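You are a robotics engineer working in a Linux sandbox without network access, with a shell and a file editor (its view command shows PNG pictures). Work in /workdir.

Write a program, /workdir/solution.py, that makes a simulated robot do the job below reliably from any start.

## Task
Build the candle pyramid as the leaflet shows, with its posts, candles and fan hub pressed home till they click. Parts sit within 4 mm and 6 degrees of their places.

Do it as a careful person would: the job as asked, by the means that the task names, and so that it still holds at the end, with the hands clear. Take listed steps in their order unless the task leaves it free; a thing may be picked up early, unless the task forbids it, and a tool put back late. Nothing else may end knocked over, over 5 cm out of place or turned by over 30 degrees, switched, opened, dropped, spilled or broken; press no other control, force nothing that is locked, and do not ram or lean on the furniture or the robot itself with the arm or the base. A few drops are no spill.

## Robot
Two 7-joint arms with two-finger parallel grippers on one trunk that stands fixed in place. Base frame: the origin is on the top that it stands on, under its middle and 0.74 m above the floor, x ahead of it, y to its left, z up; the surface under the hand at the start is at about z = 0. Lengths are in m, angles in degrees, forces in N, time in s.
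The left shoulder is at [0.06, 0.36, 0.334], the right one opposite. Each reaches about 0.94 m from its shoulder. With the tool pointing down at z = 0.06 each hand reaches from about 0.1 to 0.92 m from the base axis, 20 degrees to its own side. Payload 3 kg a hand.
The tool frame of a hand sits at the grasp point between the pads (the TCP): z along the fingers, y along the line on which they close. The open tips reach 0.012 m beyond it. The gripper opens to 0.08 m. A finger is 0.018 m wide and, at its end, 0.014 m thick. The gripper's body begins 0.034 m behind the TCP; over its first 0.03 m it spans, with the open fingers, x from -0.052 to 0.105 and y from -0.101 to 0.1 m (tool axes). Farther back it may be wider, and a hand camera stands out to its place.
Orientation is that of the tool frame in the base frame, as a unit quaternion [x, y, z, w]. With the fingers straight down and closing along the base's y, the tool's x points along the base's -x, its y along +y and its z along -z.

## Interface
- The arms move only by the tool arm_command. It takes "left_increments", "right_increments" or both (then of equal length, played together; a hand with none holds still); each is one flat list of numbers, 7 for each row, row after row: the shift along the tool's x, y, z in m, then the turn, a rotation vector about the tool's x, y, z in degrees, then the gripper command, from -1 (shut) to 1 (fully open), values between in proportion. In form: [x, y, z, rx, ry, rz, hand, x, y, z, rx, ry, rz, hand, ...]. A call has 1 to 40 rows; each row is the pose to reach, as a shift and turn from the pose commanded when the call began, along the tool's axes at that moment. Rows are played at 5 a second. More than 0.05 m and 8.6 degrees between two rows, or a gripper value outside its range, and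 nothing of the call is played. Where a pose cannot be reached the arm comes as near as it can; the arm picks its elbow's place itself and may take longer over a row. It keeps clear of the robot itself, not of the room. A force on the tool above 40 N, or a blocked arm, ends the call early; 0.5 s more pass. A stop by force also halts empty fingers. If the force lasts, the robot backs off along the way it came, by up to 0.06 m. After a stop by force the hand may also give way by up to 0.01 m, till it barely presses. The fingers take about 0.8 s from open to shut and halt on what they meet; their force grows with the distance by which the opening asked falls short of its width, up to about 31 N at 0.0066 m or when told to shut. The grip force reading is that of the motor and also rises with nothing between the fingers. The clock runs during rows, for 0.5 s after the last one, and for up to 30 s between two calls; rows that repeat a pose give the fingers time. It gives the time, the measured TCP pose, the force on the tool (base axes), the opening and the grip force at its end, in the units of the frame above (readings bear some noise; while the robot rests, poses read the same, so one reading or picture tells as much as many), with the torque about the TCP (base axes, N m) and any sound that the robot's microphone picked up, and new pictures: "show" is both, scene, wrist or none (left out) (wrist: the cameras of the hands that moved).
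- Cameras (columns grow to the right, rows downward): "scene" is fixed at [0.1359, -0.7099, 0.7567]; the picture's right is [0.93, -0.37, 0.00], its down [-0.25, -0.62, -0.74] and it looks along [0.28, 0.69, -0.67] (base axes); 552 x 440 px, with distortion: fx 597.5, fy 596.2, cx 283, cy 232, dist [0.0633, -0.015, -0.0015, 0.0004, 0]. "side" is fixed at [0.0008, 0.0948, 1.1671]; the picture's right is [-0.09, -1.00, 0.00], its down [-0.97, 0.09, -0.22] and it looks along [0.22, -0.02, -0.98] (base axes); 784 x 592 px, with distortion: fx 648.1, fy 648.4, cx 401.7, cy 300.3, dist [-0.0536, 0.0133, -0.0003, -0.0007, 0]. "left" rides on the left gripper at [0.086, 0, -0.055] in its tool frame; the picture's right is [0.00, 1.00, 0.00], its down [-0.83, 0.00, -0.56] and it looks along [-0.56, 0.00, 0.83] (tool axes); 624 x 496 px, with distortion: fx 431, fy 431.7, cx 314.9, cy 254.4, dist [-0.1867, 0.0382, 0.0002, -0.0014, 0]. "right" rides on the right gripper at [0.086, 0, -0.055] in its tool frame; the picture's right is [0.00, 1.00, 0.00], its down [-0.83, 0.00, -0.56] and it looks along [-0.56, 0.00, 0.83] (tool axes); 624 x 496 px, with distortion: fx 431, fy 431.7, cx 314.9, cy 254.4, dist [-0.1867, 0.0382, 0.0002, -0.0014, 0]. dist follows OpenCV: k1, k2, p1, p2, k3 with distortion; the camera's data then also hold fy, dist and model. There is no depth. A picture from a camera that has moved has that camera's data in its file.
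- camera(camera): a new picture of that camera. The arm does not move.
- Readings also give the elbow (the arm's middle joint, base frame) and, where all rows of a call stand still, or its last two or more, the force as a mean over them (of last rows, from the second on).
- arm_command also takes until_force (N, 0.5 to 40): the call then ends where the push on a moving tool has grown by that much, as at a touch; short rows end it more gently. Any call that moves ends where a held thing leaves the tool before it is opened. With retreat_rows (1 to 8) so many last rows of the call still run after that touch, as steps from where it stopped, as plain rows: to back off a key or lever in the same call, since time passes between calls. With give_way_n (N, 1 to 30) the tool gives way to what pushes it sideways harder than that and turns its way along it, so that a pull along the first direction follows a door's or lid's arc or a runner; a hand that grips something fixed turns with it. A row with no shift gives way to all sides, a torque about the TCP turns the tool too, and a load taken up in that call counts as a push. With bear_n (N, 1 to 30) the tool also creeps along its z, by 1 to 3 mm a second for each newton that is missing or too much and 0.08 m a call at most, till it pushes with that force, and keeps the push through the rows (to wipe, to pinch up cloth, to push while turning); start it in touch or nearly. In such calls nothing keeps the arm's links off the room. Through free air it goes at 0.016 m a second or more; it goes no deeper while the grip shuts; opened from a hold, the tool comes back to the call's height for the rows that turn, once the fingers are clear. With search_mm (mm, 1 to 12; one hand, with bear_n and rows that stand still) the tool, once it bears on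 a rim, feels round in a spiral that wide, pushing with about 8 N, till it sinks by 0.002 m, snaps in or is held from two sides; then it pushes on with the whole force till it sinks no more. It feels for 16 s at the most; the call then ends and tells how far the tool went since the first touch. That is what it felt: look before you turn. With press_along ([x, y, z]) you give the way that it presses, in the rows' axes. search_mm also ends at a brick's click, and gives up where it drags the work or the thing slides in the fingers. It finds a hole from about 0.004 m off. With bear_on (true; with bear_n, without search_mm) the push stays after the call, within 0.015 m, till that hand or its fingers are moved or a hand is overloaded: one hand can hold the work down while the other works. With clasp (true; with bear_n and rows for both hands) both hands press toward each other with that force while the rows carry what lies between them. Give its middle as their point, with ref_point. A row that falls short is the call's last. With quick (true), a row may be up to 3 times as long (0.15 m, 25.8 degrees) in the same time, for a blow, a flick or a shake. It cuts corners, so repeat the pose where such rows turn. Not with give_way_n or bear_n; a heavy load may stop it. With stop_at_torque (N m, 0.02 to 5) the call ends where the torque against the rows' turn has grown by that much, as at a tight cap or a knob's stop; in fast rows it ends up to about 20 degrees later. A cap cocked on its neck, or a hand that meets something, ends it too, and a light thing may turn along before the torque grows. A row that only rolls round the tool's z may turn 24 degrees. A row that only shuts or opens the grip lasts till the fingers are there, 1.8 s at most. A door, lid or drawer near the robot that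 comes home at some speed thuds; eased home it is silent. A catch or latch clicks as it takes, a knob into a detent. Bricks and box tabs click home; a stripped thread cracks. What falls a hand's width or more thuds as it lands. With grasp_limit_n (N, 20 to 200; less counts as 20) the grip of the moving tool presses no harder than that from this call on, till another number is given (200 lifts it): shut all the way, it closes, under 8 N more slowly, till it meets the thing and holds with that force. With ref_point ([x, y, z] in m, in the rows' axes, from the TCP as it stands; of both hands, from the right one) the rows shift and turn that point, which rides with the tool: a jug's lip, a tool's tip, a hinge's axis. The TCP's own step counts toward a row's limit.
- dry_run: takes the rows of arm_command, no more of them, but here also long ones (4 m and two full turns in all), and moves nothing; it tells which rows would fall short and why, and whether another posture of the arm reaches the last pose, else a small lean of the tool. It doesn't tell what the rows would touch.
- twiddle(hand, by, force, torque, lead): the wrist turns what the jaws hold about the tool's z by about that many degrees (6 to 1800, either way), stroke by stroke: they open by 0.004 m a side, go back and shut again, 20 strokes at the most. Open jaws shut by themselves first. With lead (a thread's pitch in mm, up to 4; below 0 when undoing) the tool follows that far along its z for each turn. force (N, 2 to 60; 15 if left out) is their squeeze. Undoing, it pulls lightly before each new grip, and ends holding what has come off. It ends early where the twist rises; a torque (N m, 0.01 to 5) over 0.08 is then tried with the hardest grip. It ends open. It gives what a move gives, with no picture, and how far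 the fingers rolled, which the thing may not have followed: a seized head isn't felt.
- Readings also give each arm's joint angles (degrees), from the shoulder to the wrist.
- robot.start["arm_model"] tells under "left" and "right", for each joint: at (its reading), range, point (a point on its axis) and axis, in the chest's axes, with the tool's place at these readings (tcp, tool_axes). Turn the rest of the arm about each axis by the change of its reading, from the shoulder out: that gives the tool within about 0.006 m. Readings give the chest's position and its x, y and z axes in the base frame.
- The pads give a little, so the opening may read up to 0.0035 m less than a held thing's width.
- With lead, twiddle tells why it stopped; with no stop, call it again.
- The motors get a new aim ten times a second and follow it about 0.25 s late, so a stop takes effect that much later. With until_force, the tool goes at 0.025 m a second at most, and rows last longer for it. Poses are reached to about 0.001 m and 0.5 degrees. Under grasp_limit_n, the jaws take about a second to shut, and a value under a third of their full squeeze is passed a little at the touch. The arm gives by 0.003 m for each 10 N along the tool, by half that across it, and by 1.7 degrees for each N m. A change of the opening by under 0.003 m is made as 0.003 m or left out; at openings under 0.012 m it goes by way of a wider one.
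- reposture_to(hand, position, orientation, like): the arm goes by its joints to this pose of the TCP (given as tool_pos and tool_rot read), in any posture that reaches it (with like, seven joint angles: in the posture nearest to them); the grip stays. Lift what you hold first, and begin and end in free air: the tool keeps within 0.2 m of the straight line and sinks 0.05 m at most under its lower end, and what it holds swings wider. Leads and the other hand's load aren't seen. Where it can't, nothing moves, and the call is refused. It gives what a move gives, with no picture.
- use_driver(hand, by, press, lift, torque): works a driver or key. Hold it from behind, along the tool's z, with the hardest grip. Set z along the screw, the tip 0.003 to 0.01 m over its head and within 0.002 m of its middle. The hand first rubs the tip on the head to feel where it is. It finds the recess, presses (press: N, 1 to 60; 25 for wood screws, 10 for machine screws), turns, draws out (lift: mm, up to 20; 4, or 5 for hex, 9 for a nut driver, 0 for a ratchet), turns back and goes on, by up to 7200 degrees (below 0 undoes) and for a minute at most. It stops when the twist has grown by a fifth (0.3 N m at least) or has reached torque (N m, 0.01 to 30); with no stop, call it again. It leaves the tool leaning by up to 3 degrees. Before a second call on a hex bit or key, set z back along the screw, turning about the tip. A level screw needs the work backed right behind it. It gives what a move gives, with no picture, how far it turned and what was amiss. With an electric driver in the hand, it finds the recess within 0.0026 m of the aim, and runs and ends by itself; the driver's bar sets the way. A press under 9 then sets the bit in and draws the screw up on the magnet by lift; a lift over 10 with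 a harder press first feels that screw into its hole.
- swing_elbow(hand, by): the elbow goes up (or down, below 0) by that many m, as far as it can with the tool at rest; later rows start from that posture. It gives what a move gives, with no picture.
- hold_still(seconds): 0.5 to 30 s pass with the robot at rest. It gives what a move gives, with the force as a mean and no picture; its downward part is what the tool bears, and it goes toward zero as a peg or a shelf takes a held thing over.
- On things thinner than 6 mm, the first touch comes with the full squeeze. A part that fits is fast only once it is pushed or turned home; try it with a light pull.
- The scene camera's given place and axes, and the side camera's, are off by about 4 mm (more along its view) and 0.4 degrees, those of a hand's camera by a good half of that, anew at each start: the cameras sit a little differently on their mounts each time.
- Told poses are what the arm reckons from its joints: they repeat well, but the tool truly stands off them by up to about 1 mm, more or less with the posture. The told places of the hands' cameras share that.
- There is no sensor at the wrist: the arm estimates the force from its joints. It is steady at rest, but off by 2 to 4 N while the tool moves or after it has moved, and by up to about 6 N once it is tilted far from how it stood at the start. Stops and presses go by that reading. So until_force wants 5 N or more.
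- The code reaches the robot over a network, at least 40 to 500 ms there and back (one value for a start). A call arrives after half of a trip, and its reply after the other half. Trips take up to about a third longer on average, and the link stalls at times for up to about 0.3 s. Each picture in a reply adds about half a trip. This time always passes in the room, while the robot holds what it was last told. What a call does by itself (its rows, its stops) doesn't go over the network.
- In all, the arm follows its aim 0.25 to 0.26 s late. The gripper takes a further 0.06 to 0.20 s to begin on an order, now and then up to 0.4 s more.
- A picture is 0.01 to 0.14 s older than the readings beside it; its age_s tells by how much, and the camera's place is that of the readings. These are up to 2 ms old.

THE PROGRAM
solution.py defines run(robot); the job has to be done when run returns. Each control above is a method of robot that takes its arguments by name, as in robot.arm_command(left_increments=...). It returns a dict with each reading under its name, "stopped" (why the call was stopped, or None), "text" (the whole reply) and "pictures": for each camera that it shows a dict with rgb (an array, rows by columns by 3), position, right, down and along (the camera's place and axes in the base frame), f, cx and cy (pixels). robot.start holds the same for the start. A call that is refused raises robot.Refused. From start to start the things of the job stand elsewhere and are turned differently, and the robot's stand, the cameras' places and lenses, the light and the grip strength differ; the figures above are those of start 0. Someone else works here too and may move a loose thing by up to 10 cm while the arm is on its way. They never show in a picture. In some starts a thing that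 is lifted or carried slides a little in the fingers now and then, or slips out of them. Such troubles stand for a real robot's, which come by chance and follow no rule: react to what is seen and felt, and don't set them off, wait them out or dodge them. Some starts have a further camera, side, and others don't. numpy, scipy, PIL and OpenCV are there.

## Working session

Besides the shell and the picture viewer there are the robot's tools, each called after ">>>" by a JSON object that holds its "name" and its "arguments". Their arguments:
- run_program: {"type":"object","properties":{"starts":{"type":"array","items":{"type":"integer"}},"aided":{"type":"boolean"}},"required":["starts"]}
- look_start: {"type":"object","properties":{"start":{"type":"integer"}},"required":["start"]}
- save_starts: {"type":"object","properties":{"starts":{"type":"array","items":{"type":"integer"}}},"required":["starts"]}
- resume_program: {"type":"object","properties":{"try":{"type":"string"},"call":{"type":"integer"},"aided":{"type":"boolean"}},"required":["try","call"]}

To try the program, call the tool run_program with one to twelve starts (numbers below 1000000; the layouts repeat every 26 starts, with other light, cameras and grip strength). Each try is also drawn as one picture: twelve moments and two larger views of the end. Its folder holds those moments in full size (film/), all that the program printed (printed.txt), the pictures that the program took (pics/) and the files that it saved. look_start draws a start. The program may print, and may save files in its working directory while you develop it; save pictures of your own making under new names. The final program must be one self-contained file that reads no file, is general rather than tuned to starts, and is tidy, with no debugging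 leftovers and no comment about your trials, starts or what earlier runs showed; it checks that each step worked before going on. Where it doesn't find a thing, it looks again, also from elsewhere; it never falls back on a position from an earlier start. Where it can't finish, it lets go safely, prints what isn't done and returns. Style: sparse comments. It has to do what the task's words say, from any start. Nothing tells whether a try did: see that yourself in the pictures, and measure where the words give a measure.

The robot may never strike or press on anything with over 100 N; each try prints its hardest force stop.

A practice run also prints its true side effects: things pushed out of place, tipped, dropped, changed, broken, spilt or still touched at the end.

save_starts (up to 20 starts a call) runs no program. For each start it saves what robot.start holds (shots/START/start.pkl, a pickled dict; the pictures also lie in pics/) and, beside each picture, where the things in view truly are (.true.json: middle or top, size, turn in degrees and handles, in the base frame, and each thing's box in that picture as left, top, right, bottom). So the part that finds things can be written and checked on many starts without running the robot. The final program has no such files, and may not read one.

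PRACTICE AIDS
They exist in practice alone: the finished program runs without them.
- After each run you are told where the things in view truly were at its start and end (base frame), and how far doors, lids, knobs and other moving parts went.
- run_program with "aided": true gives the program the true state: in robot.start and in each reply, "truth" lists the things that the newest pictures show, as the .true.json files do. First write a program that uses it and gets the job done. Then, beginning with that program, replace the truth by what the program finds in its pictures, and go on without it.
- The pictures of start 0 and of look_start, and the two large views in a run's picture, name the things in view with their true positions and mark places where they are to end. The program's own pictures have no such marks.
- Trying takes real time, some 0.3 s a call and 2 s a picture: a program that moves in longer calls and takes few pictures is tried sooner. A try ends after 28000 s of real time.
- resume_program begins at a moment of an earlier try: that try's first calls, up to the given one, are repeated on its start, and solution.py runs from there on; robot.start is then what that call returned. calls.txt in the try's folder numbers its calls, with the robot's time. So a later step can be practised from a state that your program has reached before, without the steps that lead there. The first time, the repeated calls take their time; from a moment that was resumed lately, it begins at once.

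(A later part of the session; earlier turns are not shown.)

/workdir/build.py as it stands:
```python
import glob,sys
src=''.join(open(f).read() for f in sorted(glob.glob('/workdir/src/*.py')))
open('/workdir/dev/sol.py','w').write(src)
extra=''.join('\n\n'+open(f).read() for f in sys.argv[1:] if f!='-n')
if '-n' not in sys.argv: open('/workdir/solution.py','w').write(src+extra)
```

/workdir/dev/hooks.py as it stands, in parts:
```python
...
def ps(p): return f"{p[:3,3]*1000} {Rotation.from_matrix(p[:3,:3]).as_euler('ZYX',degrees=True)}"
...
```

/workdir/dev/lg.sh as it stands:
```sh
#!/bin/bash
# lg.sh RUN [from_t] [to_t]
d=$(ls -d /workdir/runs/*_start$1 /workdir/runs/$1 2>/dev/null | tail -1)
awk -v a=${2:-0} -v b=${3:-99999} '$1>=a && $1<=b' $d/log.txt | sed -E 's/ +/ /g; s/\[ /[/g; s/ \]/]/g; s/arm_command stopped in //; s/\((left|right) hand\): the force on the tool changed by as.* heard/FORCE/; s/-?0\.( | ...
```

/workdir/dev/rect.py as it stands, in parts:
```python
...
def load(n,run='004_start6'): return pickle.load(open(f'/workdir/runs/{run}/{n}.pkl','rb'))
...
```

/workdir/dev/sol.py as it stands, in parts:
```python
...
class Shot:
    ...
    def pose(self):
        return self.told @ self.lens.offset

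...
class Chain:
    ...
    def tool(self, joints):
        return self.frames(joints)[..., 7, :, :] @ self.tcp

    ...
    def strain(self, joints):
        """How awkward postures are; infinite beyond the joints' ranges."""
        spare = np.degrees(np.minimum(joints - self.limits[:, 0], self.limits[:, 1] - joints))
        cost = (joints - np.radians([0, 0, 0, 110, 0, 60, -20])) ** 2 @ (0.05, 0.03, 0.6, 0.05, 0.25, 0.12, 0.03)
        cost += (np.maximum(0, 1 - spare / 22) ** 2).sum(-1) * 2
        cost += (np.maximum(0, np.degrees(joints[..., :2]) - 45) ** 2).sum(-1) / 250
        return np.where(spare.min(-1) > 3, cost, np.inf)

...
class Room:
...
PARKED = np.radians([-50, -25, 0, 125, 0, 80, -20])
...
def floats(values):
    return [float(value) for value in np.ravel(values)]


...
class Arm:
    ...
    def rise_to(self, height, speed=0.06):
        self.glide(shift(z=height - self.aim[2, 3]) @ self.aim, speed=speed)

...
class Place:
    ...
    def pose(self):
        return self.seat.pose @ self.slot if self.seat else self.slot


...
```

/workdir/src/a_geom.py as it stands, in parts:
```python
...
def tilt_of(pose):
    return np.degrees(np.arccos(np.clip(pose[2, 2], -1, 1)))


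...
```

```bash
cd /workdir && sed -i '/^    return shots$/d' dev/hooks.py && python build.py dev/hooks.py && cat > dev/lint.py <<'EOF'
import ast,sys,builtins,symtable
f=sys.argv[1] if len(sys.argv)>1 else '/workdir/solution.py'; src=open(f).read(); top=symtable.symtable(src,f,'exec')
G={s.get_name() for s in top.get_symbols() if s.is_assigned() or s.is_imported() or s.is_namespace()}|set(dir(builtins)); used=set()
def walk(t):
    for s in t.get_symbols():
        if s.is_referenced() and (s.is_global() or t is top):
            used.add(s.get_name())
            if s.get_name() not in G: print('undefined',s.get_name(),'in',t.get_name())
    for c in t.get_children(): walk(c)
walk(top)
print('unused',sorted(G-used-set(dir(builtins))), 'long', [i+1 for i,l in enumerate(src.split('# ---- development')[0].splitlines()) if len(l)>125])
EOF
python dev/lint.py
```

```text
unused ['_NAMES', 'traceback'] long [1315]
```

>>> {"name": "run_program", "arguments": {"starts": [78,80,87,88]}}

```text
start 78: the program ran to its end; ended at 647 s after 261 calls; force stops 0; side effects: cp candle0 is still touched; picture: runs/017_start78/film.png
truly, at the start (base frame, m): pyramid base middle [0.377, 0.103, 0.011], turned -88.0 degrees; tree turntable middle [0.13, 0.09, 0.1], turned -61.0 degrees; three-armed bridge middle [0.418, 0.522, 0.011], turned 29.0 degrees; fan vane middle [0.165, -0.053, 0.008], turned 82.0 degrees; fan vane middle [0.358, -0.075, 0.008], turned -129.0 degrees; fan vane middle [0.478, -0.222, 0.008], turned 15.0 degrees; fan vane middle [0.228, -0.268, 0.008], turned 174.0 degrees; fan vane middle [0.549, -0.072, 0.008], turned -23.0 degrees; fan vane middle [0.473, -0.31, 0.008], turned 36.0 degrees; turned post middle [0.341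, 0.376, 0.085], turned -87.0 degrees; turned post middle [0.344, 0.326, 0.085], turned -87.0 degrees; turned post middle [0.347, 0.276, 0.085], turned -87.0 degrees; candle middle [0.291, 0.373, 0.049], turned -87.0 degrees; candle middle [0.294, 0.323, 0.049], turned -87.0 degrees; candle middle [0.297, 0.273, 0.049], turned -87.0 degrees; fan hub middle [0.254, -0.081, 0.027], turned -69.0 degrees
truly, at the end (base frame, m): pyramid base middle [0.377, 0.103, 0.011], turned -88.0 degrees; tree turntable middle [0.377, 0.103, 0.104], turned -89.0 degrees; three-armed bridge middle [0.393, 0.103, 0.158], turned -88.0 degrees; fan vane middle [0.165, -0.053, 0.008], turned 82.0 degrees; fan vane middle [0.358, -0.075, 0.008], turned -129.0 degrees; fan vane middle [0.478, -0.222, 0.008], turned 15.0 degrees; fan vane middle [0.228, -0.268, 0.008], turned 174.0 degrees; fan vane middle [0.549, -0.072, 0.008], turned -23.0 degrees; fan vane middle [0.473, -0.31, 0.008], turned 36.0 degrees; turned post middle [0.349, 0.05, 0.085], turned -119.0 degrees; turned post middle [0.346, 0.154, 0.085], turned -58.0 degrees; turned post middle [0.437, 0.105, 0.085], turned -148.0 degrees; candle middle [0.346, 0.692, 0.448], turned -65.0 degrees; candle middle [0.42, 0.033, 0.049], turned -73.0 degrees; candle middle [0.416, 0.175, 0.049], turned 2.0 degrees; fan hub middle [0.254, -0.081, 0.027], turned -69.0 degrees
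Setback: the left arm was held up on its way to [0.3 0.1 0.3].
Setback: the left arm was held up on its way to [0.3 0.1 0.3].
Setback: the left arm was held up on its way to [0.3 0.1 0.3].
Setback: the left arm was held up on its way to [0.3 0.1 0.3].
Setback: the left arm was held up on its way to [0.3 0.1 0.3].
Setback: the left arm was held up on its way to [0.3 0.1 0.3].
Setback: the left arm was held up on its way to [0.3 0.1 0.3].
Setback: the left arm was held up on its way to [0.3 0.1 0.3].
Setback: the left arm was held up on its way to [0.3 0.1 0.3].
Setback: the left arm was held up on its way to [0.3 0.1 0.3].
Setback: the candle slid in the fingers.
Not fitted: candle, hub, vane, vane, vane, vane, vane, vane.

start 80: the program ran to its end; ended at 948 s after 419 calls; force stops 1, the hardest at 40 N; side effects: cp vane4 is still touched; picture: runs/017_start80/film.png
truly, at the start (base frame, m): pyramid base middle [0.387, -0.003, 0.011], turned -90.0 degrees; tree turntable middle [0.463, 0.256, 0.09], turned -92.0 degrees; three-armed bridge middle [0.359, 0.375, 0.011], turned 3.0 degrees; fan vane middle [0.168, -0.061, 0.008], turned -147.0 degrees; fan vane middle [0.385, -0.213, 0.03], turned 90.0 degrees; fan vane middle [0.455, -0.213, 0.03], turned 90.0 degrees; fan vane middle [0.54, -0.247, 0.008], turned 106.0 degrees; fan vane middle [0.345, -0.365, 0.008], turned 68.0 degrees; fan vane middle [0.465, -0.34, 0.02], turned 79.0 degrees; turned post middle [0.281, 0.244, 0.085], turned -89.0 degrees; turned post middle [0.282, 0.194, 0.085], turned -89.0 degrees; turned post middle [0.283, 0.144, 0.085], turned -89.0 degrees; candle middle [0.231, 0.243, 0.049], turned -89.0 degrees; candle middle [0.232, 0.193, 0.049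], turned -89.0 degrees; candle middle [0.233, 0.143, 0.049], turned -89.0 degrees; fan hub middle [0.22, -0.186, 0.027], turned -129.0 degrees
truly, at the end (base frame, m): pyramid base middle [0.386, -0.001, 0.011], turned -90.0 degrees; tree turntable middle [0.386, -0.001, 0.104], turned 148.0 degrees; three-armed bridge middle [0.379, 0.012, 0.158], turned 30.0 degrees; fan vane middle [0.168, -0.061, 0.008], turned -147.0 degrees; fan vane middle [0.353, 0.057, 0.211], turned 119.0 degrees; fan vane middle [0.42, 0.056, 0.211], turned 59.0 degrees; fan vane middle [0.351, -0.059, 0.211], turned -121.0 degrees; fan vane middle [0.342, -0.362, 0.141], turned 69.0 degrees; fan vane middle [0.419, -0.06, 0.211], turned -61.0 degrees; turned post middle [0.446, -0.001, 0.085], turned 91.0 degrees; turned post middle [0.356, 0.05, 0.085], turned 1.0 degrees; turned post middle [0.357, -0.054, 0.085], turned -180.0 degrees; candle middle [0.427, 0.07, 0.049], turned 31.0 degrees; candle middle [0.428, -0.072, 0.049], turned -89.0 degrees; candle middle [0.304, -0.002, 0.049], turned -149.0 degrees; fan hub middle [0.386, -0.001, 0.217], turned -61.0 degrees
Setback: the hub is not where it was.
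Setback: the right arm was held up on its way to [ 0.4 -0.   0.3].
Setback: the right arm was held up on its way to [ 0.4 -0.   0.3].
Setback: the right arm was held up on its way to [ 0.4 -0.   0.3].
Setback: the right arm was held up on its way to [ 0.4 -0.   0.3].
Setback: the right arm was held up on its way to [ 0.4 -0.   0.3].
Setback: the right arm was held up on its way to [ 0.4 -0.   0.3].
Setback: the right arm was held up on its way to [ 0.4 -0.   0.3].
Setback: the right arm was held up on its way to [ 0.4 -0.   0.3].
Setback: the right arm was held up on its way to [ 0.4 -0.   0.3].
Setback: the right arm was held up on its way to [ 0.4 -0.   0.3].
Setback: the right arm was held up on its way to [ 0.5 -0.4  0.1].
Setback: the right arm was held up on its way to [ 0.5 -0.4  0.1].
Setback: the right arm was held up on its way to [ 0.3 -0.7  0.5].
Not fitted: vane, vane.

start 87: the program ran to its end; ended at 828 s after 401 calls; force stops 0; side effects: none; picture: runs/017_start87/film.png
truly, at the start (base frame, m): pyramid base middle [0.599, -0.073, 0.011], turned -170.0 degrees; tree turntable middle [0.465, -0.287, 0.104], turned 108.0 degrees; three-armed bridge middle [0.586, -0.471, 0.011], turned 57.0 degrees; fan vane middle [0.598, 0.299, 0.008], turned 94.0 degrees; fan vane middle [0.295, 0.193, 0.008], turned -160.0 degrees; fan vane middle [0.453, 0.119, 0.008], turned 123.0 degrees; fan vane middle [0.535, 0.287, 0.03], turned 90.0 degrees; fan vane middle [0.465, 0.287, 0.03], turned 90.0 degrees; fan vane middle [0.363, 0.323, 0.008], turned -154.0 degrees; turned post middle [0.543, -0.34, 0.085], turned 88.0 degrees; turned post middle [0.545, -0.29, 0.085], turned 88.0 degrees; turned post middle [0.547, -0.24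, 0.085], turned 88.0 degrees; candle middle [0.593, -0.341, 0.049], turned 88.0 degrees; candle middle [0.595, -0.292, 0.049], turned 88.0 degrees; candle middle [0.597, -0.242, 0.049], turned 88.0 degrees; fan hub middle [0.623, 0.148, 0.027], turned 64.0 degrees
truly, at the end (base frame, m): pyramid base middle [0.597, -0.075, 0.011], turned -171.0 degrees; tree turntable middle [0.597, -0.075, 0.104], turned 71.0 degrees; three-armed bridge middle [0.583, -0.07, 0.158], turned 69.0 degrees; fan vane middle [0.66, -0.097, 0.211], turned -20.0 degrees; fan vane middle [0.648, -0.031, 0.211], turned 40.0 degrees; fan vane middle [0.534, -0.052, 0.211], turned 160.0 degrees; fan vane middle [0.585, -0.008, 0.211], turned 100.0 degrees; fan vane middle [0.546, -0.118, 0.211], turned -140.0 degrees; fan vane middle [0.609, -0.141, 0.211], turned -80.0 degrees; turned post middle [0.607, -0.134, 0.085], turned 10.0 degrees; turned post middle [0.541, -0.054, 0.085], turned -110.0 degrees; turned post middle [0.643, -0.037, 0.085], turned 69.0 degrees; candle middle [0.584, 0.006, 0.049], turned -6.0 degrees; candle middle [0.534, -0.127, 0.049], turned 114.0 degrees; candle middle [0.674, -0.104, 0.049], turned -141.0 degrees; fan hub middle [0.597, -0.075, 0.217], turned -20.0 degrees
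Setback: the bridge is not where it was.
The pyramid is built.

start 88: the program ran to its end; ended at 582 s after 249 calls; force stops 0; side effects: none; picture: runs/017_start88/film.png
truly, at the start (base frame, m): pyramid base middle [0.349, 0.006, 0.011], turned -89.0 degrees; tree turntable middle [0.474, 0.249, 0.09], turned -138.0 degrees; three-armed bridge middle [0.305, 0.48, 0.011], turned 25.0 degrees; fan vane middle [0.516, -0.422, 0.008], turned -113.0 degrees; fan vane middle [0.383, -0.171, 0.008], turned 34.0 degrees; fan vane middle [0.54, -0.225, 0.008], turned 146.0 degrees; fan vane middle [0.145, 0.022, 0.008], turned 75.0 degrees; fan vane middle [0.271, -0.265, 0.021], turned -61.0 degrees; fan vane middle [0.266, -0.396, 0.008], turned -155.0 degrees; turned post middle [0.267, 0.309, 0.085], turned -90.0 degrees; turned post middle [0.267, 0.259, 0.085], turned -90.0 degrees; turned post middle [0.267, 0.209, 0.085], turned -90.0 degrees; candle middle [0.217, 0.309, 0.049], turned -90.0 degrees; candle middle [0.217, 0.259, 0.049], turned -90.0 degrees; candle middle [0.217, 0.209, 0.049], turned -90.0 degrees; fan hub middle [0.157, -0.226, 0.027], turned -117.0 degrees
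truly, at the end (base frame, m): pyramid base middle [0.348, 0.005, 0.011], turned -89.0 degrees; tree turntable middle [0.348, 0.005, 0.104], turned -120.0 degrees; three-armed bridge middle [0.341, 0.017, 0.158], turned 31.0 degrees; fan vane middle [0.516, -0.422, 0.008], turned -113.0 degrees; fan vane middle [0.383, -0.171, 0.008], turned 34.0 degrees; fan vane middle [0.54, -0.225, 0.008], turned 146.0 degrees; fan vane middle [0.145, 0.022, 0.008], turned 75.0 degrees; fan vane middle [0.271, -0.265, 0.021], turned -61.0 degrees; fan vane middle [0.266, -0.396, 0.008], turned -155.0 degrees; turned post middle [0.317, 0.057, 0.085], turned 1.0 degrees; turned post middle [0.408, 0.006, 0.085], turned -179.0 degrees; turned post middle [0.319, -0.047, 0.085], turned 1.0 degrees; candle middle [0.343, -0.502, 0.039], turned -56.0 degrees; candle middle [0.388, 0.077, 0.049], turned 16.0 degrees; candle middle [0.39, -0.065, 0.049], turned -119.0 degrees; fan hub middle [0.157, -0.226, 0.027], turned -117.0 degrees
Setback: the right arm was held up on its way to [0.3 0.  0.3].
Setback: the right arm was held up on its way to [0.3 0.  0.3].
Setback: the right arm was held up on its way to [0.3 0.  0.3].
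Setback: the right arm was held up on its way to [0.3 0.  0.3].
Setback: the right arm was held up on its way to [0.3 0.  0.3].
Setback: the right arm was held up on its way to [0.3 0.  0.3].
Setback: the right arm was held up on its way to [0.3 0.  0.3].
Setback: the right arm was held up on its way to [0.3 0.  0.3].
Setback: the right arm was held up on its way to [0.3 0.  0.3].
Setback: the right arm was held up on its way to [0.3 0.  0.3].
Setback: the candle was laid down, since it could not be fitted as it was held.
Not fitted: candle, hub, vane, vane, vane, vane, vane, vane.
```

```bash
cd /workdir; for s in 78 88 80; do echo == $s; dev/lg.sh $s | grep -n "REFUSED" | head -4; n=$(dev/lg.sh $s | grep -n "held up" | head -1 | cut -d: -f1); dev/lg.sh $s | sed -n "$((n-12)),$((n+6))p"; done
```

```text
== 78
162: 528.9 c210 REFUSED reposture_to it found no way there; nothing moved [9.1 -41.4 33.2 156.8 -143.9 -17.6 -15.]
165: 534.7 c213 REFUSED reposture_to it found no way there; nothing moved [9.1 -41.4 33.2 156.8 -143.9 -17.6 -15.]
168: 540.7 c216 REFUSED reposture_to it found no way there; nothing moved [9.1 -41.4 33.2 156.8 -143.9 -17.6 -15.]
171: 546.5 c219 REFUSED reposture_to it found no way there; nothing moved [9.1 -41.4 33.2 156.8 -143.9 -17.6 -15.]
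 487.1 c194 ! row 6 FORCE snap F [-0.5, 2.1, 0.9] z 0.071
 492.3 c197 snap 58 r res [2.9 1.1 0 -0.3 0 0.5] q [-8 21 51 137 -3 24 -65]
 492.3 c197 f61 check_seat base [58] q0.61 d [-0.6 -0.4 0 0 0 -0.3] -> [376.6 102. -0.6] [31.6 0.1 -0.1]
 492.3 c197 f62 check_fitted candle [58] q0.72 d [-0.1 0 0.1 0 -0.2 0] -> [419.6 32.3 9.7] [-73.4 -0.3 0]
 492.3 c197 take TAKE candle left cost 5.5 grasp [0 2.1 60.1] [-90 -45. -180] open 26 to base
 514.4 c203 snap 59 l res [-0.6 0 0 0 -0.1 -0.2] q [5 8 -8 148 1 70 -1]
 514.4 c203 f63 still_there rack [59] q0.76 d [-1.6 1. 1. 0 0.1 -0.2] -> [343.5 326.1 0.8] [-86.6 0 -0.3]
 514.4 c203 f64 still_there candle [59] q0.79 d [0.1 0 0 0 0 0] -> [290.7 373. 11.] [-86.7 0 -0.3]
 524.8 c208 snap 60 l res [-0.8 0 -0.5 0.1 -0.2 -0.1] q [4 1 -8 155 0 68 -1]
 524.8 c208 f65 hold candle [60] q0.68 d [0 -0.8 -0.4 -0.3 0.1 0] -> pad [0.1 -0.1 3.7] pitch -44.7 roll 0.1 w 13.2
 524.8 c208 put PUT candle cost 2.7 [294.7 99.7 9.4] [61.6 0.1 -0.1]
 528.9 c210 REFUSED reposture_to it found no way there; nothing moved [9.1 -41.4 33.2 156.8 -143.9 -17.6 -15.]
 531.8 c211 SETBACK the left arm was held up on its way to [0.3 0.1 0.3]
 531.8 c211 put PUT candle cost 3.4 [294.7 99.7 9.4] [61.6 0.1 -0.1]
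 534.7 c213 REFUSED reposture_to it found no way there; nothing moved [9.1 -41.4 33.2 156.8 -143.9 -17.6 -15.]
 537.6 c214 SETBACK the left arm was held up on its way to [0.3 0.1 0.3]
 537.6 c214 put PUT candle cost 4.1 [294.7 99.7 9.4] [61.6 0.1 -0.1]
 540.7 c216 REFUSED reposture_to it found no way there; nothing moved [9.1 -41.4 33.2 156.8 -143.9 -17.6 -15.]
 543.5 c217 SETBACK the left arm was held up on its way to [0.3 0.1 0.3]
== 88
164: 511.3 c214 REFUSED reposture_to it found no way there; nothing moved [2.5 -44.2 53.5 152.5 -121.2 -10.3 -22.]
167: 519.5 c217 REFUSED reposture_to it found no way there; nothing moved [2.5 -44.2 53.5 152.5 -121.2 -10.3 -22.]
170: 528.0 c220 REFUSED reposture_to it found no way there; nothing moved [2.5 -44.2 53.5 152.5 -121.2 -10.3 -22.]
173: 532.0 c222 REFUSED reposture_to it found no way there; nothing moved [33.3 -27.3 24.1 153. -145.9 1. -20]
 472.9 c200 ! row 5 FORCE snap F [-0.9, -1.3, 0.1] z 0.0722
 477.8 c203 snap 58 r res [-0.4 -0.4 -0.2 -0.1 -0.2 0] q [22 29 33 112 -15 61 -164]
 477.8 c203 f61 check_seat base [58] q0.62 d [0 -0.1 0 0 0 0] -> [348.2 5.6 0.7] [31. -0.1 0]
 477.8 c203 f62 check_fitted candle [58] q0.68 d [0 -0.1 0.4 -0.1 -0.2 0.1] -> [388. 77.2 11.2] [16.1 -0.4 -0.1]
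 477.8 c203 take TAKE candle right cost 5.6 grasp [1.1 1.8 60.1] [-120 -45. -180] open 26 to base
 495.1 c207 snap 59 r res [0 -0.3 0.2 0.1 0 -0.2] q [42 43 26 99 39 47 63]
 495.1 c207 f63 still_there rack [59] q0.73 d [-0.2 -0.8 0 0 0.2 -0.1] -> [265.7 258.9 1.3] [-89.9 0 -0.2]
 495.1 c207 f64 still_there candle [59] q0.80 d [0 0 0 -0.1 0.1 0] -> [215.6 308.7 11.5] [-89.8 0.1 -0.3]
 506.1 c212 snap 60 r res [-0.4 -0.8 0.5 0.1 0 -0.1] q [46 43 27 98 39 45 66]
 506.1 c212 f65 hold candle [60] q0.76 d [5.4 9.4 1.5 7.8 -4.2 -0.1] -> pad [-0.8 -0.3 1.1] pitch -53.9 roll 0.3 w 13.1
 506.1 c212 put PUT candle cost 2.1 [266.2 4.1 10.5] [151. 0.1 -0.1]
 511.3 c214 REFUSED reposture_to it found no way there; nothing moved [2.5 -44.2 53.5 152.5 -121.2 -10.3 -22.]
 515.3 c215 SETBACK the right arm was held up on its way to [0.3 0 0.3]
 515.3 c215 put PUT candle cost 2.8 [266.2 4.1 10.5] [151. 0.1 -0.1]
 519.5 c217 REFUSED reposture_to it found no way there; nothing moved [2.5 -44.2 53.5 152.5 -121.2 -10.3 -22.]
 523.7 c218 SETBACK the right arm was held up on its way to [0.3 0 0.3]
 523.7 c218 put PUT candle cost 3.5 [266.2 4.1 10.5] [151. 0.1 -0.1]
 528.0 c220 REFUSED reposture_to it found no way there; nothing moved [2.5 -44.2 53.5 152.5 -121.2 -10.3 -22.]
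 532.0 c221 SETBACK the right arm was held up on its way to [0.3 0 0.3]
== 80
273: 860.9 c362 REFUSED reposture_to it found no way there; nothing moved [43.2 -17.8 7.3 128.8 -0.5 67.4 46.]
308: 926.5 c395 REFUSED reposture_to it found no way there; nothing moved [28.4 0.2 1.7 142.6 70.8 18. -75.5]
311: 929.8 c398 REFUSED reposture_to it found no way there; nothing moved [33.2 -7.1 -1. 146.4 71.8 12.5 13.2]
314: 931.3 c400 REFUSED reposture_to it found no way there; nothing moved [27. -3.2 1.7 141.7 75.5 14.7 -82.3]
 834.4 c347 f110 <genexpr> hub [96] q0.52 d [0.4 0.2 -0.8 0.3 -0.1 1.9] -> [384.7 -1.1 189.5] [124.2 0.4 0.2]
 834.4 c347 f111 check_fitted vane [96] q0.66 d [0.1 -0.1 -0.2 0.7 2.2 -0.2] -> [394.9 19.8 207.2] [64. 2.6 0.4]
 845.4 c352 snap 97 r res [0.3 0.2 0.6 0 0.1 0.1] q [4 18 -1 124 2 68 1]
 848.0 c354 snap 98 r res [-0.1 0.1 0.4 0.1 0 0.1] q [-7 26 -8 117 25 79 -39]
 848.0 c354 f112 inspect vane [97, 98] q0.66 d [0.9 0 -0.3 -0.6 0.2 0.3] -> [459.8 -381.4 10.8] [79.8 -6.3 -28.7]
 848.0 c354 take TAKE vane right cost 1.2 grasp [5.8 -1.9 15.7] [0 0 -161.4] open 28 to hub
 853.6 c357 snap 99 r res [0.7 -0.7 -0.5 -0.1 0 0.1] q [15 8 -8 159 63 5 46]
 853.6 c357 f113 still_there vane [99] q0.72 d [-0.5 -0.1 -0.4 0 -0.2 -0.1] -> [460 -381.8 10.5] [79.8 -6.5 -28.7]
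 860.9 c361 snap 100 r res [0 -0.5 -0.4 -0.1 -0.1 0] q [14 11 -6 156 65 4 44]
 860.9 c361 f114 hold vane [100] q0.69 d [1.6 -0.2 0.3 -0.3 -3. -0.1] -> pad [0.9 0.1 2.4] pitch 3.0 roll 0.3 w 11.3
 860.9 c361 put PUT vane cost 0.9 [361.8 -2.6 207.5] [-175.8 0 0.4]
 860.9 c362 REFUSED reposture_to it found no way there; nothing moved [43.2 -17.8 7.3 128.8 -0.5 67.4 46.]
 864.4 c363 SETBACK the right arm was held up on its way to [0.4 0 0.3]
 864.4 c363 put PUT vane cost 1.5 [397.7 -20 207.6] [-55.8 -0.4 -0.2]
 869.8 c365 snap 101 r res [-0.6 0.1 -0.1 -0.1 -0.2 0.4] q [11 -11 32 135 11 54 -88]
 869.8 c365 f115 hold vane [101] q0.62 d [0.4 -0.1 0.3 -0.7 0.4 0.2] -> pad [1.4 0.1 2.1] pitch 2.7 roll 1.0 w 11.3
 869.8 c365 f116 <genexpr> hub [101] q0.41 d [0.6 0.6 -0.2 -0.1 0.3 -0.1] -> [383.9 -0.9 189.3] [124.1 0.6 0.1]
 875.7 c368 snap 102 r res [-0.8 -0.1 -0.3 -0.1 -0.1 0.2] q [11 -6 33 139 7 45 -85]
 875.7 c368 f117 hold vane [102] q0.63 d [-0.1 -0.1 0 -0.2 0.1 0.1] -> pad [1.4 0.1 2.1] pitch 2.6 roll 1.2 w 11.3
```

```bash
cd /workdir && dev/lg.sh 87 | grep -v " snap [0-9]" | grep -E "SETBACK|FIND|!|TEXT|check_seat base|bridge|END" | cut -c1-150 | head -70
```

```text
 142.3 c63 f4 check_seat base [24] q0.81 d [0 -0.6 0.2 0 0 0.1] -> [599.4 -73.4 -0.1] [69.8 0 0]
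 155.7 c67 f6 check_seat base [25] q0.84 d [-0.2 0.6 -0.1 0 0 -0.1] -> [598.7 -73.4 -0.2] [69.7 0 0]
 155.7 c68 ! row 9 FORCE None F [-2.2, -1.2, 0.6] z 0.2064
 162.3 c70 f8 check_seat base [26] q0.84 d [-0.1 -0.2 0.1 0 0 0] -> [598.9 -73.5 -0.1] [69.7 0 0]
 172.0 c74 f9 check_seat base [27] q0.84 d [0.3 -0.2 -0.1 0 0 0] -> [599.1 -73.3 -0.1] [69.7 0 0]
 195.6 c84 f15 check_seat base [30] q0.83 d [0.5 -0.1 0.3 0 0 0] -> [599.3 -72.9 0.2] [69.7 0 0]
 207.8 c88 f17 check_seat base [31] q0.84 d [-0.6 0.1 -0.4 0 0 0] -> [599.1 -73.5 -0.2] [69.8 0 0]
 212.8 c90 ! row 9 FORCE snap F [-1.7, 0.9, 2.9] z 0.1417
 219.0 c93 f18 check_seat base [32] q0.73 d [0.1 -0.1 -0.1 0 -0.1 -0.1] -> [599.2 -73.4 -0.3] [69.6 -0.1 0]
 245.6 c104 f24 check_seat base [35] q0.73 d [0.4 0.1 0.3 0 0.1 -0.1] -> [599.3 -73. 0] [69.6 0 0]
 257.4 c108 f26 check_seat base [36] q0.77 d [-0.2 0 -0.4 0 0 0] -> [599.2 -73.3 -0.5] [69.6 0 0]
 257.4 c109 ! row 12 FORCE None F [-2.1, 1.1, 0.5] z 0.145
 262.8 c110 ! row 8 FORCE snap F [-0.7, 2.9, 0.5] z 0.1437
 268.0 c113 f27 check_seat base [37] q0.67 d [0.1 0.3 0 0.1 0 0] -> [598.9 -73.1 -0.5] [69.6 0 0]
 296.5 c125 f33 check_seat base [40] q0.71 d [-0.4 -0.2 0.9 -0.1 0.1 0] -> [599. -73.5 0.4] [69.7 0.1 0]
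 308.7 c129 f35 check_seat base [41] q0.78 d [0.9 0.2 0.1 0 0 0] -> [599.1 -72.6 0.5] [69.7 0.1 -0.1]
 313.3 c131 ! arm_command None heard snap F [-5.1, -0.9, 19.2] z 0.1412
 320.1 c135 f36 check_seat base [42] q0.67 d [-0.7 0.2 -0.8 0 0.1 0] -> [598.6 -73.2 -0.3] [69.7 0.1 -0.1]
 325.5 c139 f38 inspect bridge [43, 44] q0.68 d [-0.1 0.7 -0.1 0.1 0 0] -> [597.8 -478.5 -0.5] [57.5 -0.1 0.1]
 325.5 c139 take TAKE bridge right cost 0.1 grasp [0 0 22.5] [-165. 0 -180] open 45 to base
 330.9 c142 f39 still_there bridge [45] q0.03 REJECTED d [0.2 -1.8 -0.1 -0.1 0 -0.6] -> [599.4 -479.3 -0.6] [56.9 -0.1 0]
 330.9 c142 SETBACK the bridge is not where it was
 330.9 c142 find_again FIND bridge [597.8 -478.5 -0.5] [57.5 -0.1 0.1]
 335.6 c146 f40 inspect bridge [46, 47] q0.02 REJECTED d [2.7 6.6 -0.1 2.6 -0.7 -5.2] -> [593.7 -472.7 -0.5] [52.2 -0.6 2.8]
 345.5 c154 f41 inspect bridge [50, 51] q0.68 d [0.2 0.3 0.1 0 0 -0.1] -> [524.7 -444. -0.7] [60.4 0.1 0.1]
 350.1 c158 f42 inspect bridge [52, 53] q0.67 d [-0.1 0.5 -0.1 -0.2 -0.2 0.1] -> [524.2 -443.8 -0.7] [60.5 -0.1 -0.1]
 350.1 c158 take TAKE bridge right cost 0.2 grasp [0 0 22.5] [-165. 0 -180] open 45 to base
 355.7 c161 f43 still_there bridge [54] q0.66 d [-0.5 -1. 0 0.1 0.1 -0.1] -> [524.8 -444.8 -0.7] [60.3 0 0]
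 362.6 c165 f44 hold bridge [55] q0.55 d [0.8 0.3 -0.5 0.4 0.7 -0.3] -> pad [-1. -0.1 3.5] pitch 0.6 roll 0.5 w 32.6
 362.6 c165 put PUT bridge cost 0.0 [598.5 -72.8 146.7] [69.7 0.1 -0.1]
 367.7 c168 f45 hold bridge [56] q0.52 d [0 0 0 0 0.1 0] -> pad [-1.1 0 3.6] pitch 0.6 roll 0.6 w 32.6
 367.7 c168 f46 check_seat base [56] q0.69 d [0.8 -0.1 0.1 0.2 -0.2 0] -> [599. -72.5 -0.2] [69.7 -0.1 0]
 373.9 c171 f47 hold bridge [57] q0.50 d [0 0 0 0.1 0.1 0] -> pad [-1.1 0 3.6] pitch 0.7 roll 0.7 w 32.6
 373.9 c171 f48 check_seat base [57] q0.68 d [-0.7 -0.5 -0.1 0 0 0] -> [599.2 -73.4 -0.3] [69.7 -0.1 0]
 387.8 c175 f49 check_seat base [58] q0.61 d [0 0.1 -0.4 0.1 0 0.1] -> [599.1 -73.4 -0.7] [69.8 -0.2 0.1]
 387.8 c175 f50 check_fitted bridge [58] q0.54 d [0.1 0 -0.2 0.2 -0.1 0.1] -> [599.3 -73.8 146.1] [69.9 -0.2 0.3]
 408.8 c186 f55 check_seat base [61] q0.65 d [0.2 0 0.1 0.1 0.1 -0.2] -> [599.2 -73.2 -0.6] [69.6 0 0.2]
 420.6 c190 f57 check_seat base [62] q0.60 d [-0.4 -0.3 0.2 -0.2 0 0] -> [599.3 -73.8 -0.4] [69.6 0 0]
 420.6 c191 ! row 11 FORCE None F [-1.9, 1.0, 3.6] z 0.0723
 424.7 c192 ! row 8 FORCE snap F [-3.2, 0.7, 1.9] z 0.0711
 430.6 c195 f58 check_seat base [63] q0.66 d [0.3 0 0 0 0 -0.2] -> [599.4 -73.5 -0.4] [69.5 0 0]
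 455.1 c206 f64 check_seat base [66] q0.58 d [0.1 0.4 0.4 0 0 0.1] -> [599.1 -73.2 0] [69.6 0.1 0]
 466.8 c210 f66 check_seat base [67] q0.56 d [0.4 0.1 0.1 -0.1 -0.1 -0.1] -> [599.1 -72.8 0.2] [69.5 0 -0.1]
 471.0 c212 ! row 6 FORCE snap F [-2.1, 1.0, 1.0] z 0.0722
 476.5 c215 f67 check_seat base [68] q0.61 d [-0.1 0 -0.1 0 0 0] -> [599.1 -72.9 0] [69.5 0 -0.1]
 498.0 c226 f73 check_seat base [71] q0.56 d [-1.1 -0.3 -0.1 0 0 0.1] -> [599. -74.1 -0.1] [69.6 0 -0.1]
 509.7 c230 f75 check_seat base [72] q0.54 d [0.3 0.7 -0.5 -0.1 0.2 -0.1] -> [598.4 -73.5 -0.6] [69.6 0.2 -0.2]
 509.7 c231 ! row 8 FORCE None F [-1.6, 1.5, -0.2] z 0.0815
 514.3 c233 f77 check_seat base [73] q0.55 d [-0.2 -0.2 0.1 0 0 0] -> [598.5 -73.8 -0.5] [69.5 0.2 -0.1]
 514.3 c234 ! row 7 FORCE None F [-3.3, 0.7, 1.2] z 0.0824
 518.7 c236 f79 check_seat base [74] q0.55 d [0 0.1 0.2 0 0 0] -> [598.5 -73.7 -0.3] [69.6 0.2 -0.2]
 518.7 c237 ! row 12 FORCE None F [-1.6, 2.2, 1.4] z 0.0727
 523.0 c238 ! row 8 FORCE snap F [0.1, 0.4, -0.1] z 0.0713
 528.9 c241 f80 check_seat base [75] q0.61 d [-2.3 1.5 0.1 0 0 -0.2] -> [596.3 -75.4 -0.2] [69.4 0.2 -0.1]
 556.2 c256 f86 check_seat base [80] q0.53 d [1. -0.7 1.1 0.2 -0.2 -0.1] -> [597.4 -74.7 0.9] [69.3 0 0.1]
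 561.8 c259 f88 check_seat base [81] q0.51 d [0 0.2 -0.5 0 0 0] -> [597.2 -74.7 0.4] [69.2 0 0.1]
 567.4 c261 ! row 9 FORCE snap F [-1.9, 1.6, 2.7] z 0.2208
 573.6 c264 f89 check_seat base [82] q0.55 d [0 -0.2 0.6 0 0 -0.1] -> [597.3 -74.7 1.] [69.2 0 0.2]
 827.7 c401 END cpu 166 ['t', 'b', 'h', 'c', 'c', 'c', 'p', 'p', 'p', 'v', 'v', 'v', 'v', 'v', 'v']
```

```bash
cd /workdir && dev/lg.sh 80 890 | cut -c1-175 | head -40; dev/lg.sh 80 | grep -E "FIND|hub is not|TEXT"; grep -h REFUSED runs/*/log.txt | grep -v "^ *[0-9.]* c[0-9]* REFUSED reposture_to it found no way" | head
```

```text
 894.0 c378 snap 105 r res [-1.1 1.1 0.6 0 0.6 0.1] q [12 -12 31 136 8 52 -86]
 894.0 c378 f123 <genexpr> hub [105] q0.42 d [-1.4 0.1 0.2 0.3 -0.5 -4.8] -> [385.1 -0.9 189.5] [119.8 0.6 0.3]
 894.0 c378 f124 check_fitted vane [105] q0.58 d [0.1 0 -0.3 0.4 1.6 -0.1] -> [396.5 -20.7 207.4] [-60.3 1. 0.1]
 900.0 c381 snap 106 r res [-0.2 0.7 0.4 0.1 0 0.1] q [18 14 -4 139 -17 68 -39]
 903.5 c383 snap 107 r res [0.5 0.4 0.2 0 0.2 0] q [28 14 -8 140 -17 68 41]
 903.5 c383 f125 inspect vane [106, 107] q0.64 d [0.6 1.1 -0.6 -0.2 -0.4 -0.6] -> [329.9 -405.5 11.] [68. 10.3 -29.5]
 903.5 c383 take TAKE vane right cost 2.7 grasp [5.8 -2. 15.7] [0 0 -160.8] open 28 to hub
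 915.4 c389 snap 108 r res [0.3 -0.8 -0.3 -0.1 -0.2 -0.1] q [38 11 -16 160 129 -15 4]
 915.4 c389 f126 still_there vane [108] q0.70 d [-0.8 -0.1 -0.8 0.1 0.1 0] -> [330 -406.6 10.5] [68. 10.4 -29.5]
 919.6 c391 ! row 1 (right hand): the force on the tool passed its limit heard None F [0.2, -0.4, 4.2] z 0.0267
 919.6 c391 TEXT 0.0, 0.0001, 1.0]] stops so far: 1, the hardest at 40 N stopped in row 1 (right hand): the force on the tool passed its limit at 40 N (the readings are f
 921.1 c392 TEXT , [0.0, 0.0, 1.0]] stops so far: 1, the hardest at 40 N
 923.0 c393 snap 109 r res [0.6 -1.1 -0.7 0 -0.2 0.1] q [33 12 -13 159 124 -14 6]
 923.0 c393 f127 hold vane [109] q0.70 d [1.5 -0.3 -0.5 -0.9 -3.2 0.2] -> pad [0.8 0 3.2] pitch 3.2 roll 0.9 w 11.2
 923.0 c393 put PUT vane cost 0.8 [408.1 -0.7 207.6] [-0.2 -0.1 -0.7]
 926.5 c395 REFUSED reposture_to it found no way there; nothing moved [28.4 0.2 1.7 142.6 70.8 18. -75.5]
 928.0 c396 SETBACK the right arm was held up on its way to [0.4 0 0.3]
 928.0 c396 put PUT vane cost 1.1 [362.1 -0.6 207.5] [179.8 0.1 0.7]
 929.8 c398 REFUSED reposture_to it found no way there; nothing moved [33.2 -7.1 -1. 146.4 71.8 12.5 13.2]
 931.3 c399 SETBACK the right arm was held up on its way to [0.4 0 0.3]
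 931.3 c399 put PUT vane cost 1.5 [408.1 -0.7 207.6] [-0.2 -0.1 -0.7]
 931.3 c400 REFUSED reposture_to it found no way there; nothing moved [27. -3.2 1.7 141.7 75.5 14.7 -82.3]
 932.9 c401 SETBACK the right arm was held up on its way to [0.4 0 0.3]
 932.9 c401 put PUT vane cost 1.8 [362.1 -0.6 207.5] [179.8 0.1 0.7]
 932.9 c402 REFUSED reposture_to it found no way there; nothing moved [33.2 -7. -1. 146.4 71.8 12.5 13.2]
 934.7 c403 SETBACK the right arm was held up on its way to [0.4 0 0.3]
 934.7 c403 put PUT vane cost 2.2 [408.1 -0.7 207.6] [-0.2 -0.1 -0.7]
 934.7 c404 REFUSED reposture_to it found no way there; nothing moved [27. -3.2 1.7 141.7 75.5 14.7 -82.3]
 936.4 c405 SETBACK the right arm was held up on its way to [0.4 0 0.3]
 936.4 c405 put PUT vane cost 2.5 [362.1 -0.6 207.5] [179.8 0.1 0.7]
 936.4 c406 REFUSED reposture_to it found no way there; nothing moved [33.2 -7. -1. 146.4 71.8 12.5 13.3]
 938.1 c407 SETBACK the right arm was held up on its way to [0.4 0 0.3]
 938.1 c407 put PUT vane cost 2.9 [408.1 -0.7 207.6] [-0.2 -0.1 -0.7]
 938.1 c408 REFUSED reposture_to it found no way there; nothing moved [27. -3.2 1.7 141.7 75.5 14.7 -82.3]
 939.8 c409 SETBACK the right arm was held up on its way to [0.4 0 0.3]
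 939.8 c409 put PUT vane cost 3.2 [362.1 -0.6 207.5] [179.8 0.1 0.7]
 939.8 c410 REFUSED reposture_to it found no way there; nothing moved [33.2 -7. -1. 146.4 71.8 12.5 13.2]
 941.5 c411 SETBACK the right arm was held up on its way to [0.4 0 0.3]
 941.5 c411 put PUT vane cost 3.6 [408.1 -0.7 207.6] [-0.2 -0.1 -0.7]
 941.5 c412 REFUSED reposture_to it found no way there; nothing moved [27. -3.2 1.7 141.7 75.5 14.7 -82.3]
 603.6 c235 SETBACK the hub is not where it was
 603.6 c235 find_again FIND hub [219.2 -185.4 -0.8] [51.1 0 0]
 919.6 c391 TEXT 0.0, 0.0001, 1.0]] stops so far: 1, the hardest at 40 N stopped in row 1 (right hand): the force on the tool passed its limit at 40 N (the readings are f
 921.1 c392 TEXT , [0.0, 0.0, 1.0]] stops so far: 1, the hardest at 40 N
```

```bash
cd /workdir && sed -n '360,366p;392,402p' runs/017_start80/calls.txt | cut -c1-260; ls runs/017_start80 | grep -v "^s[0-9]"
```

```text
360 860.9 s arm_command
361 861.2 s camera
362 864.4 s reposture_to
363 869.8 s reposture_to
364 870.1 s camera
365 872.7 s arm_command
366 875.7 s arm_command
392 923.2 s camera
393 926.5 s reposture_to
394 928.0 s reposture_to
395 929.8 s reposture_to
396 931.3 s reposture_to
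397 932.9 s reposture_to
398 934.7 s reposture_to
399 936.4 s reposture_to
400 938.1 s reposture_to
401 939.8 s reposture_to
402 941.5 s reposture_to
calls.txt
fence.pkl
film
film.png
fits.pkl
log.txt
pics
printed.txt
room.pkl
solution.py
states.pkl
```

```bash
cd /workdir && cat > dev/x1.py <<'EOF'
def rp(arm, q, like=True, tag=''):
    q = np.radians(q); pose = arm.chain.tool(q); a = dict(hand=arm.hand, position=floats(pose[:3, 3]), orientation=floats(Rotation.from_matrix(pose[:3, :3]).as_quat()))
    if like: a['like'] = floats(np.degrees(q))
    q0 = np.degrees(arm.joints).round(); t = time.time()
    try:
        arm.room.reply = arm.room.robot.reposture_to(**a); arm.aim = pose; print(tag, 'ok ', q0, np.degrees(q).round(), '->', np.degrees(arm.joints).round(), arm.room.reply['stopped'], '%.1f' % (time.time() - t)); return True
    except arm.room.robot.Refused as e:
        print(tag, 'REF', q0, np.degrees(q).round(), '%.1f' % (time.time() - t)); return False
def run(robot):
    room = Room(robot); L, R = room.arms
    rp(L, np.degrees(PARKED))
    home = [20, 0, 0, 120, 0, 60, 0]
    def go(S):
        rp(R, home, tag='h') or R.rise_to(0.35); rp(R, S, tag='s')
    for S, G in (([14, 11, -6, 156, 65, 4, 44], [43.2, -17.8, 7.3, 128.8, -0.5, 67.4, 46.]), ([33, 12, -13, 159, 124, -14, 6], [33.2, -7.1, -1., 146.4, 71.8, 12.5, 13.2]), ([33, 12, -13, 159, 124, -14, 6], [28.4, 0.2, 1.7, 142.6, 70.8, 18., -75.5])):
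        go(S)
        if not rp(R, G):
            rp(R, G, False, 'nolike') and go(S)
            for k in range(1, 5): rp(R, np.array(S) + (np.array(G) - S) * k / 4, tag='step')
    rp(R, home)
    for G in ([2.5, -44.2, 53.5, 152.5, -121.2, -10.3, -22.], [33.3, -27.3, 24.1, 153., -145.9, 1., -20]):
        if not rp(R, G):
            S = np.degrees(R.joints)
            for k in range(1, 7): rp(R, np.array(S) + (np.array(G) - S) * k / 6, tag='step')
        rp(R, home)
EOF
python build.py dev/hooks.py dev/x1.py
```

```text
(no output)
```

>>> {"name": "run_program", "arguments": {"starts": [80], "aided": true}}

```text
start 80: the program ran to its end; ended at 46 s after 15 calls; force stops 0; side effects: none; picture: runs/018_start80/film.png
truly, at the start (base frame, m): pyramid base middle [0.387, -0.003, 0.011], turned -90.0 degrees; tree turntable middle [0.463, 0.256, 0.09], turned -92.0 degrees; three-armed bridge middle [0.359, 0.375, 0.011], turned 3.0 degrees; fan vane middle [0.168, -0.061, 0.008], turned -147.0 degrees; fan vane middle [0.385, -0.213, 0.03], turned 90.0 degrees; fan vane middle [0.455, -0.213, 0.03], turned 90.0 degrees; fan vane middle [0.54, -0.247, 0.008], turned 106.0 degrees; fan vane middle [0.345, -0.365, 0.008], turned 68.0 degrees; fan vane middle [0.465, -0.34, 0.02], turned 79.0 degrees; turned post middle [0.281, 0.244, 0.085], turned -89.0 degrees; turned post middle [0.282, 0.194, 0.085], turned -89.0 degrees; turned post middle [0.283, 0.144, 0.085], turned -89.0 degrees; candle middle [0.231, 0.243, 0.049], turned -89.0 degrees; candle middle [0.232, 0.193, 0.049], turned -89.0 degrees; candle middle [0.233, 0.143, 0.049], turned -89.0 degrees; fan hub middle [0.22, -0.186, 0.027], turned -129.0 degrees
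truly, at the end (base frame, m): pyramid base middle [0.387, -0.003, 0.011], turned -90.0 degrees; tree turntable middle [0.463, 0.256, 0.09], turned -92.0 degrees; three-armed bridge middle [0.359, 0.375, 0.011], turned 3.0 degrees; fan vane middle [0.168, -0.061, 0.008], turned -147.0 degrees; fan vane middle [0.385, -0.213, 0.03], turned 90.0 degrees; fan vane middle [0.455, -0.213, 0.03], turned 90.0 degrees; fan vane middle [0.54, -0.247, 0.008], turned 106.0 degrees; fan vane middle [0.345, -0.365, 0.008], turned 68.0 degrees; fan vane middle [0.465, -0.34, 0.02], turned 79.0 degrees; turned post middle [0.281, 0.244, 0.085], turned -89.0 degrees; turned post middle [0.282, 0.194, 0.085], turned -89.0 degrees; turned post middle [0.283, 0.144, 0.085], turned -89.0 degrees; candle middle [0.231, 0.243, 0.049], turned -89.0 degrees; candle middle [0.232, 0.193, 0.049], turned -89.0 degrees; candle middle [0.233, 0.143, 0.049], turned -89.0 degrees; fan hub middle [0.22, -0.186, 0.027], turned -129.0 degrees
 ok  [ 12.  -2.   6. 132.   0.  50.  17.] [-50. -25.   0. 125.   0.  80. -20.] -> [-48. -25.  -2. 125.  -1.  80. -20.] None 1.5
h ok  [ 13.  -4.   6. 123.   0.  61.  19.] [ 20.   0.   0. 120.   0.  60.   0.] -> [ 14.   0.   6. 120.   0.  60.  -0.] None 0.9
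s ok  [ 14.   0.   6. 120.   0.  60.  -0.] [ 14.  11.  -6. 156.  65.   4.  44.] -> [ 12.  11.  -4. 156.  66.   4.  43.] None 1.3
 ok  [ 12.  11.  -4. 156.  66.   4.  43.] [ 43. -18.   7. 129.  -0.  67.  46.] -> [ 42. -18.   9. 129.  -0.  67.  46.] None 2.2
h ok  [ 42. -18.   9. 129.  -0.  67.  46.] [ 20.   0.   0. 120.   0.  60.   0.] -> [ 28.   0.  -8. 120.  -0.  60.   0.] None 1.5
s ok  [ 28.   0.  -8. 120.  -0.  60.   0.] [ 33.  12. -13. 159. 124. -14.   6.] -> [ 31.  12. -10. 160. 120. -14.  11.] None 2.6
 ok  [ 31.  12. -10. 160. 120. -14.  11.] [ 33.  -7.  -1. 146.  72.  12.  13.] -> [ 36.  -7.  -4. 146.  70.  12.  14.] None 1.6
h ok  [ 36.  -7.  -4. 146.  70.  12.  14.] [ 20.   0.   0. 120.   0.  60.   0.] -> [ 27.  -0.  -7. 120.   0.  60.   0.] None 1.8
s ok  [ 27.  -0.  -7. 120.   0.  60.   0.] [ 33.  12. -13. 159. 124. -14.   6.] -> [ 30.  12. -10. 160. 120. -14.  10.] None 2.4
 ok  [ 30.  12. -10. 160. 120. -14.  10.] [ 28.   0.   2. 143.  71.  18. -76.] -> [ 36.   0.  -6. 143.  70.  18. -75.] None 2.1
 ok  [ 36.   0.  -6. 143.  70.  18. -75.] [ 20.   0.   0. 120.   0.  60.   0.] -> [ 30.   0. -10. 120.  -0.  60.   0.] None 1.9
 ok  [ 30.   0. -10. 120.  -0.  60.   0.] [   2.  -44.   54.  152. -121.  -10.  -22.] -> [   2.  -45.   53.  153. -119.  -11.  -25.] None 2.7
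 ok  [   2.  -45.   53.  153. -119.  -11.  -25.] [ 20.   0.   0. 120.   0.  60.   0.] -> [ 13.   0.   7. 120.   0.  60.  -0.] None 2.1
 ok  [ 13.   0.   7. 120.   0.  60.  -0.] [  33.  -27.   24.  153. -146.    1.  -20.] -> [  34.  -27.   23.  153. -144.    1.  -23.] None 3.2
 ok  [  34.  -27.   23.  153. -144.    1.  -23.] [ 20.   0.   0. 120.   0.  60.   0.] -> [ 20.  -0.   0. 120.   0.  60.  -0.] None 2.7
```

```bash
cd /workdir && python - <<'EOF'
s=open('dev/x1.py').read()
s=s[:s.index('def run')]
open('dev/x0.py','w').write(s)
open('dev/x1.py','w').write('''
def run(robot):
    room = Room(robot); L, R = room.arms; R.opening = 0
    S = np.degrees(R.joints); print(S, ps(R.measured))
    for j in range(7):
        for d in (-30, 30):
            G = S.copy(); G[j] += d
            p = R.chain.tool(np.radians(G))
            if p[2, 3] > 0.12 and np.isfinite(R.chain.strain(np.radians(G))):
                if rp(R, G, tag='j%d tilt %.0f' % (j + 1, 180 - tilt_of(p))): rp(R, S, tag='  back')
    for G in ([33.2, -7.1, -1., 146.4, 71.8, 12.5, 13.2], [28.4, 0.2, 1.7, 142.6, 70.8, 18., -75.5]):
        print(ps(R.chain.tool(np.radians(G))))
        if not rp(R, G):
            rp(R, G, False, 'nolike') and rp(R, S)
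            for k in range(1, 5): rp(R, np.array(S) + (np.array(G) - S) * k / 4, tag='step')
        rp(R, S, tag='  back')
''')
EOF
python build.py dev/hooks.py dev/x0.py dev/x1.py; python - <<'EOF'
import pickle
s=pickle.load(open('/workdir/shots/2/start.pkl','rb')); print([k for k in s]); print(s['arm_model']['right']['range'])
EOF
```

```text
['stopped', 'text', 't', 'left_tool_pos', 'left_tool_rot', 'left_force', 'left_wrist_torque', 'left_gripper_width', 'left_grasp_force', 'left_joint angles', 'left_elbow', 'right_tool_pos', 'right_tool_rot', 'right_force', 'right_wrist_torque', 'right_gripper_width', 'right_grasp_force', 'right_joint angles', 'right_elbow', 'chest position', 'chest axes', 'pictures', 'arm_model']
[[-164.0, 164.0], [-99.0, 99.0], [-164.0, 164.0], [6.0, 174.0], [-164.0, 164.0], [-33.0, 179.0], [-209.0, 119.0]]
```

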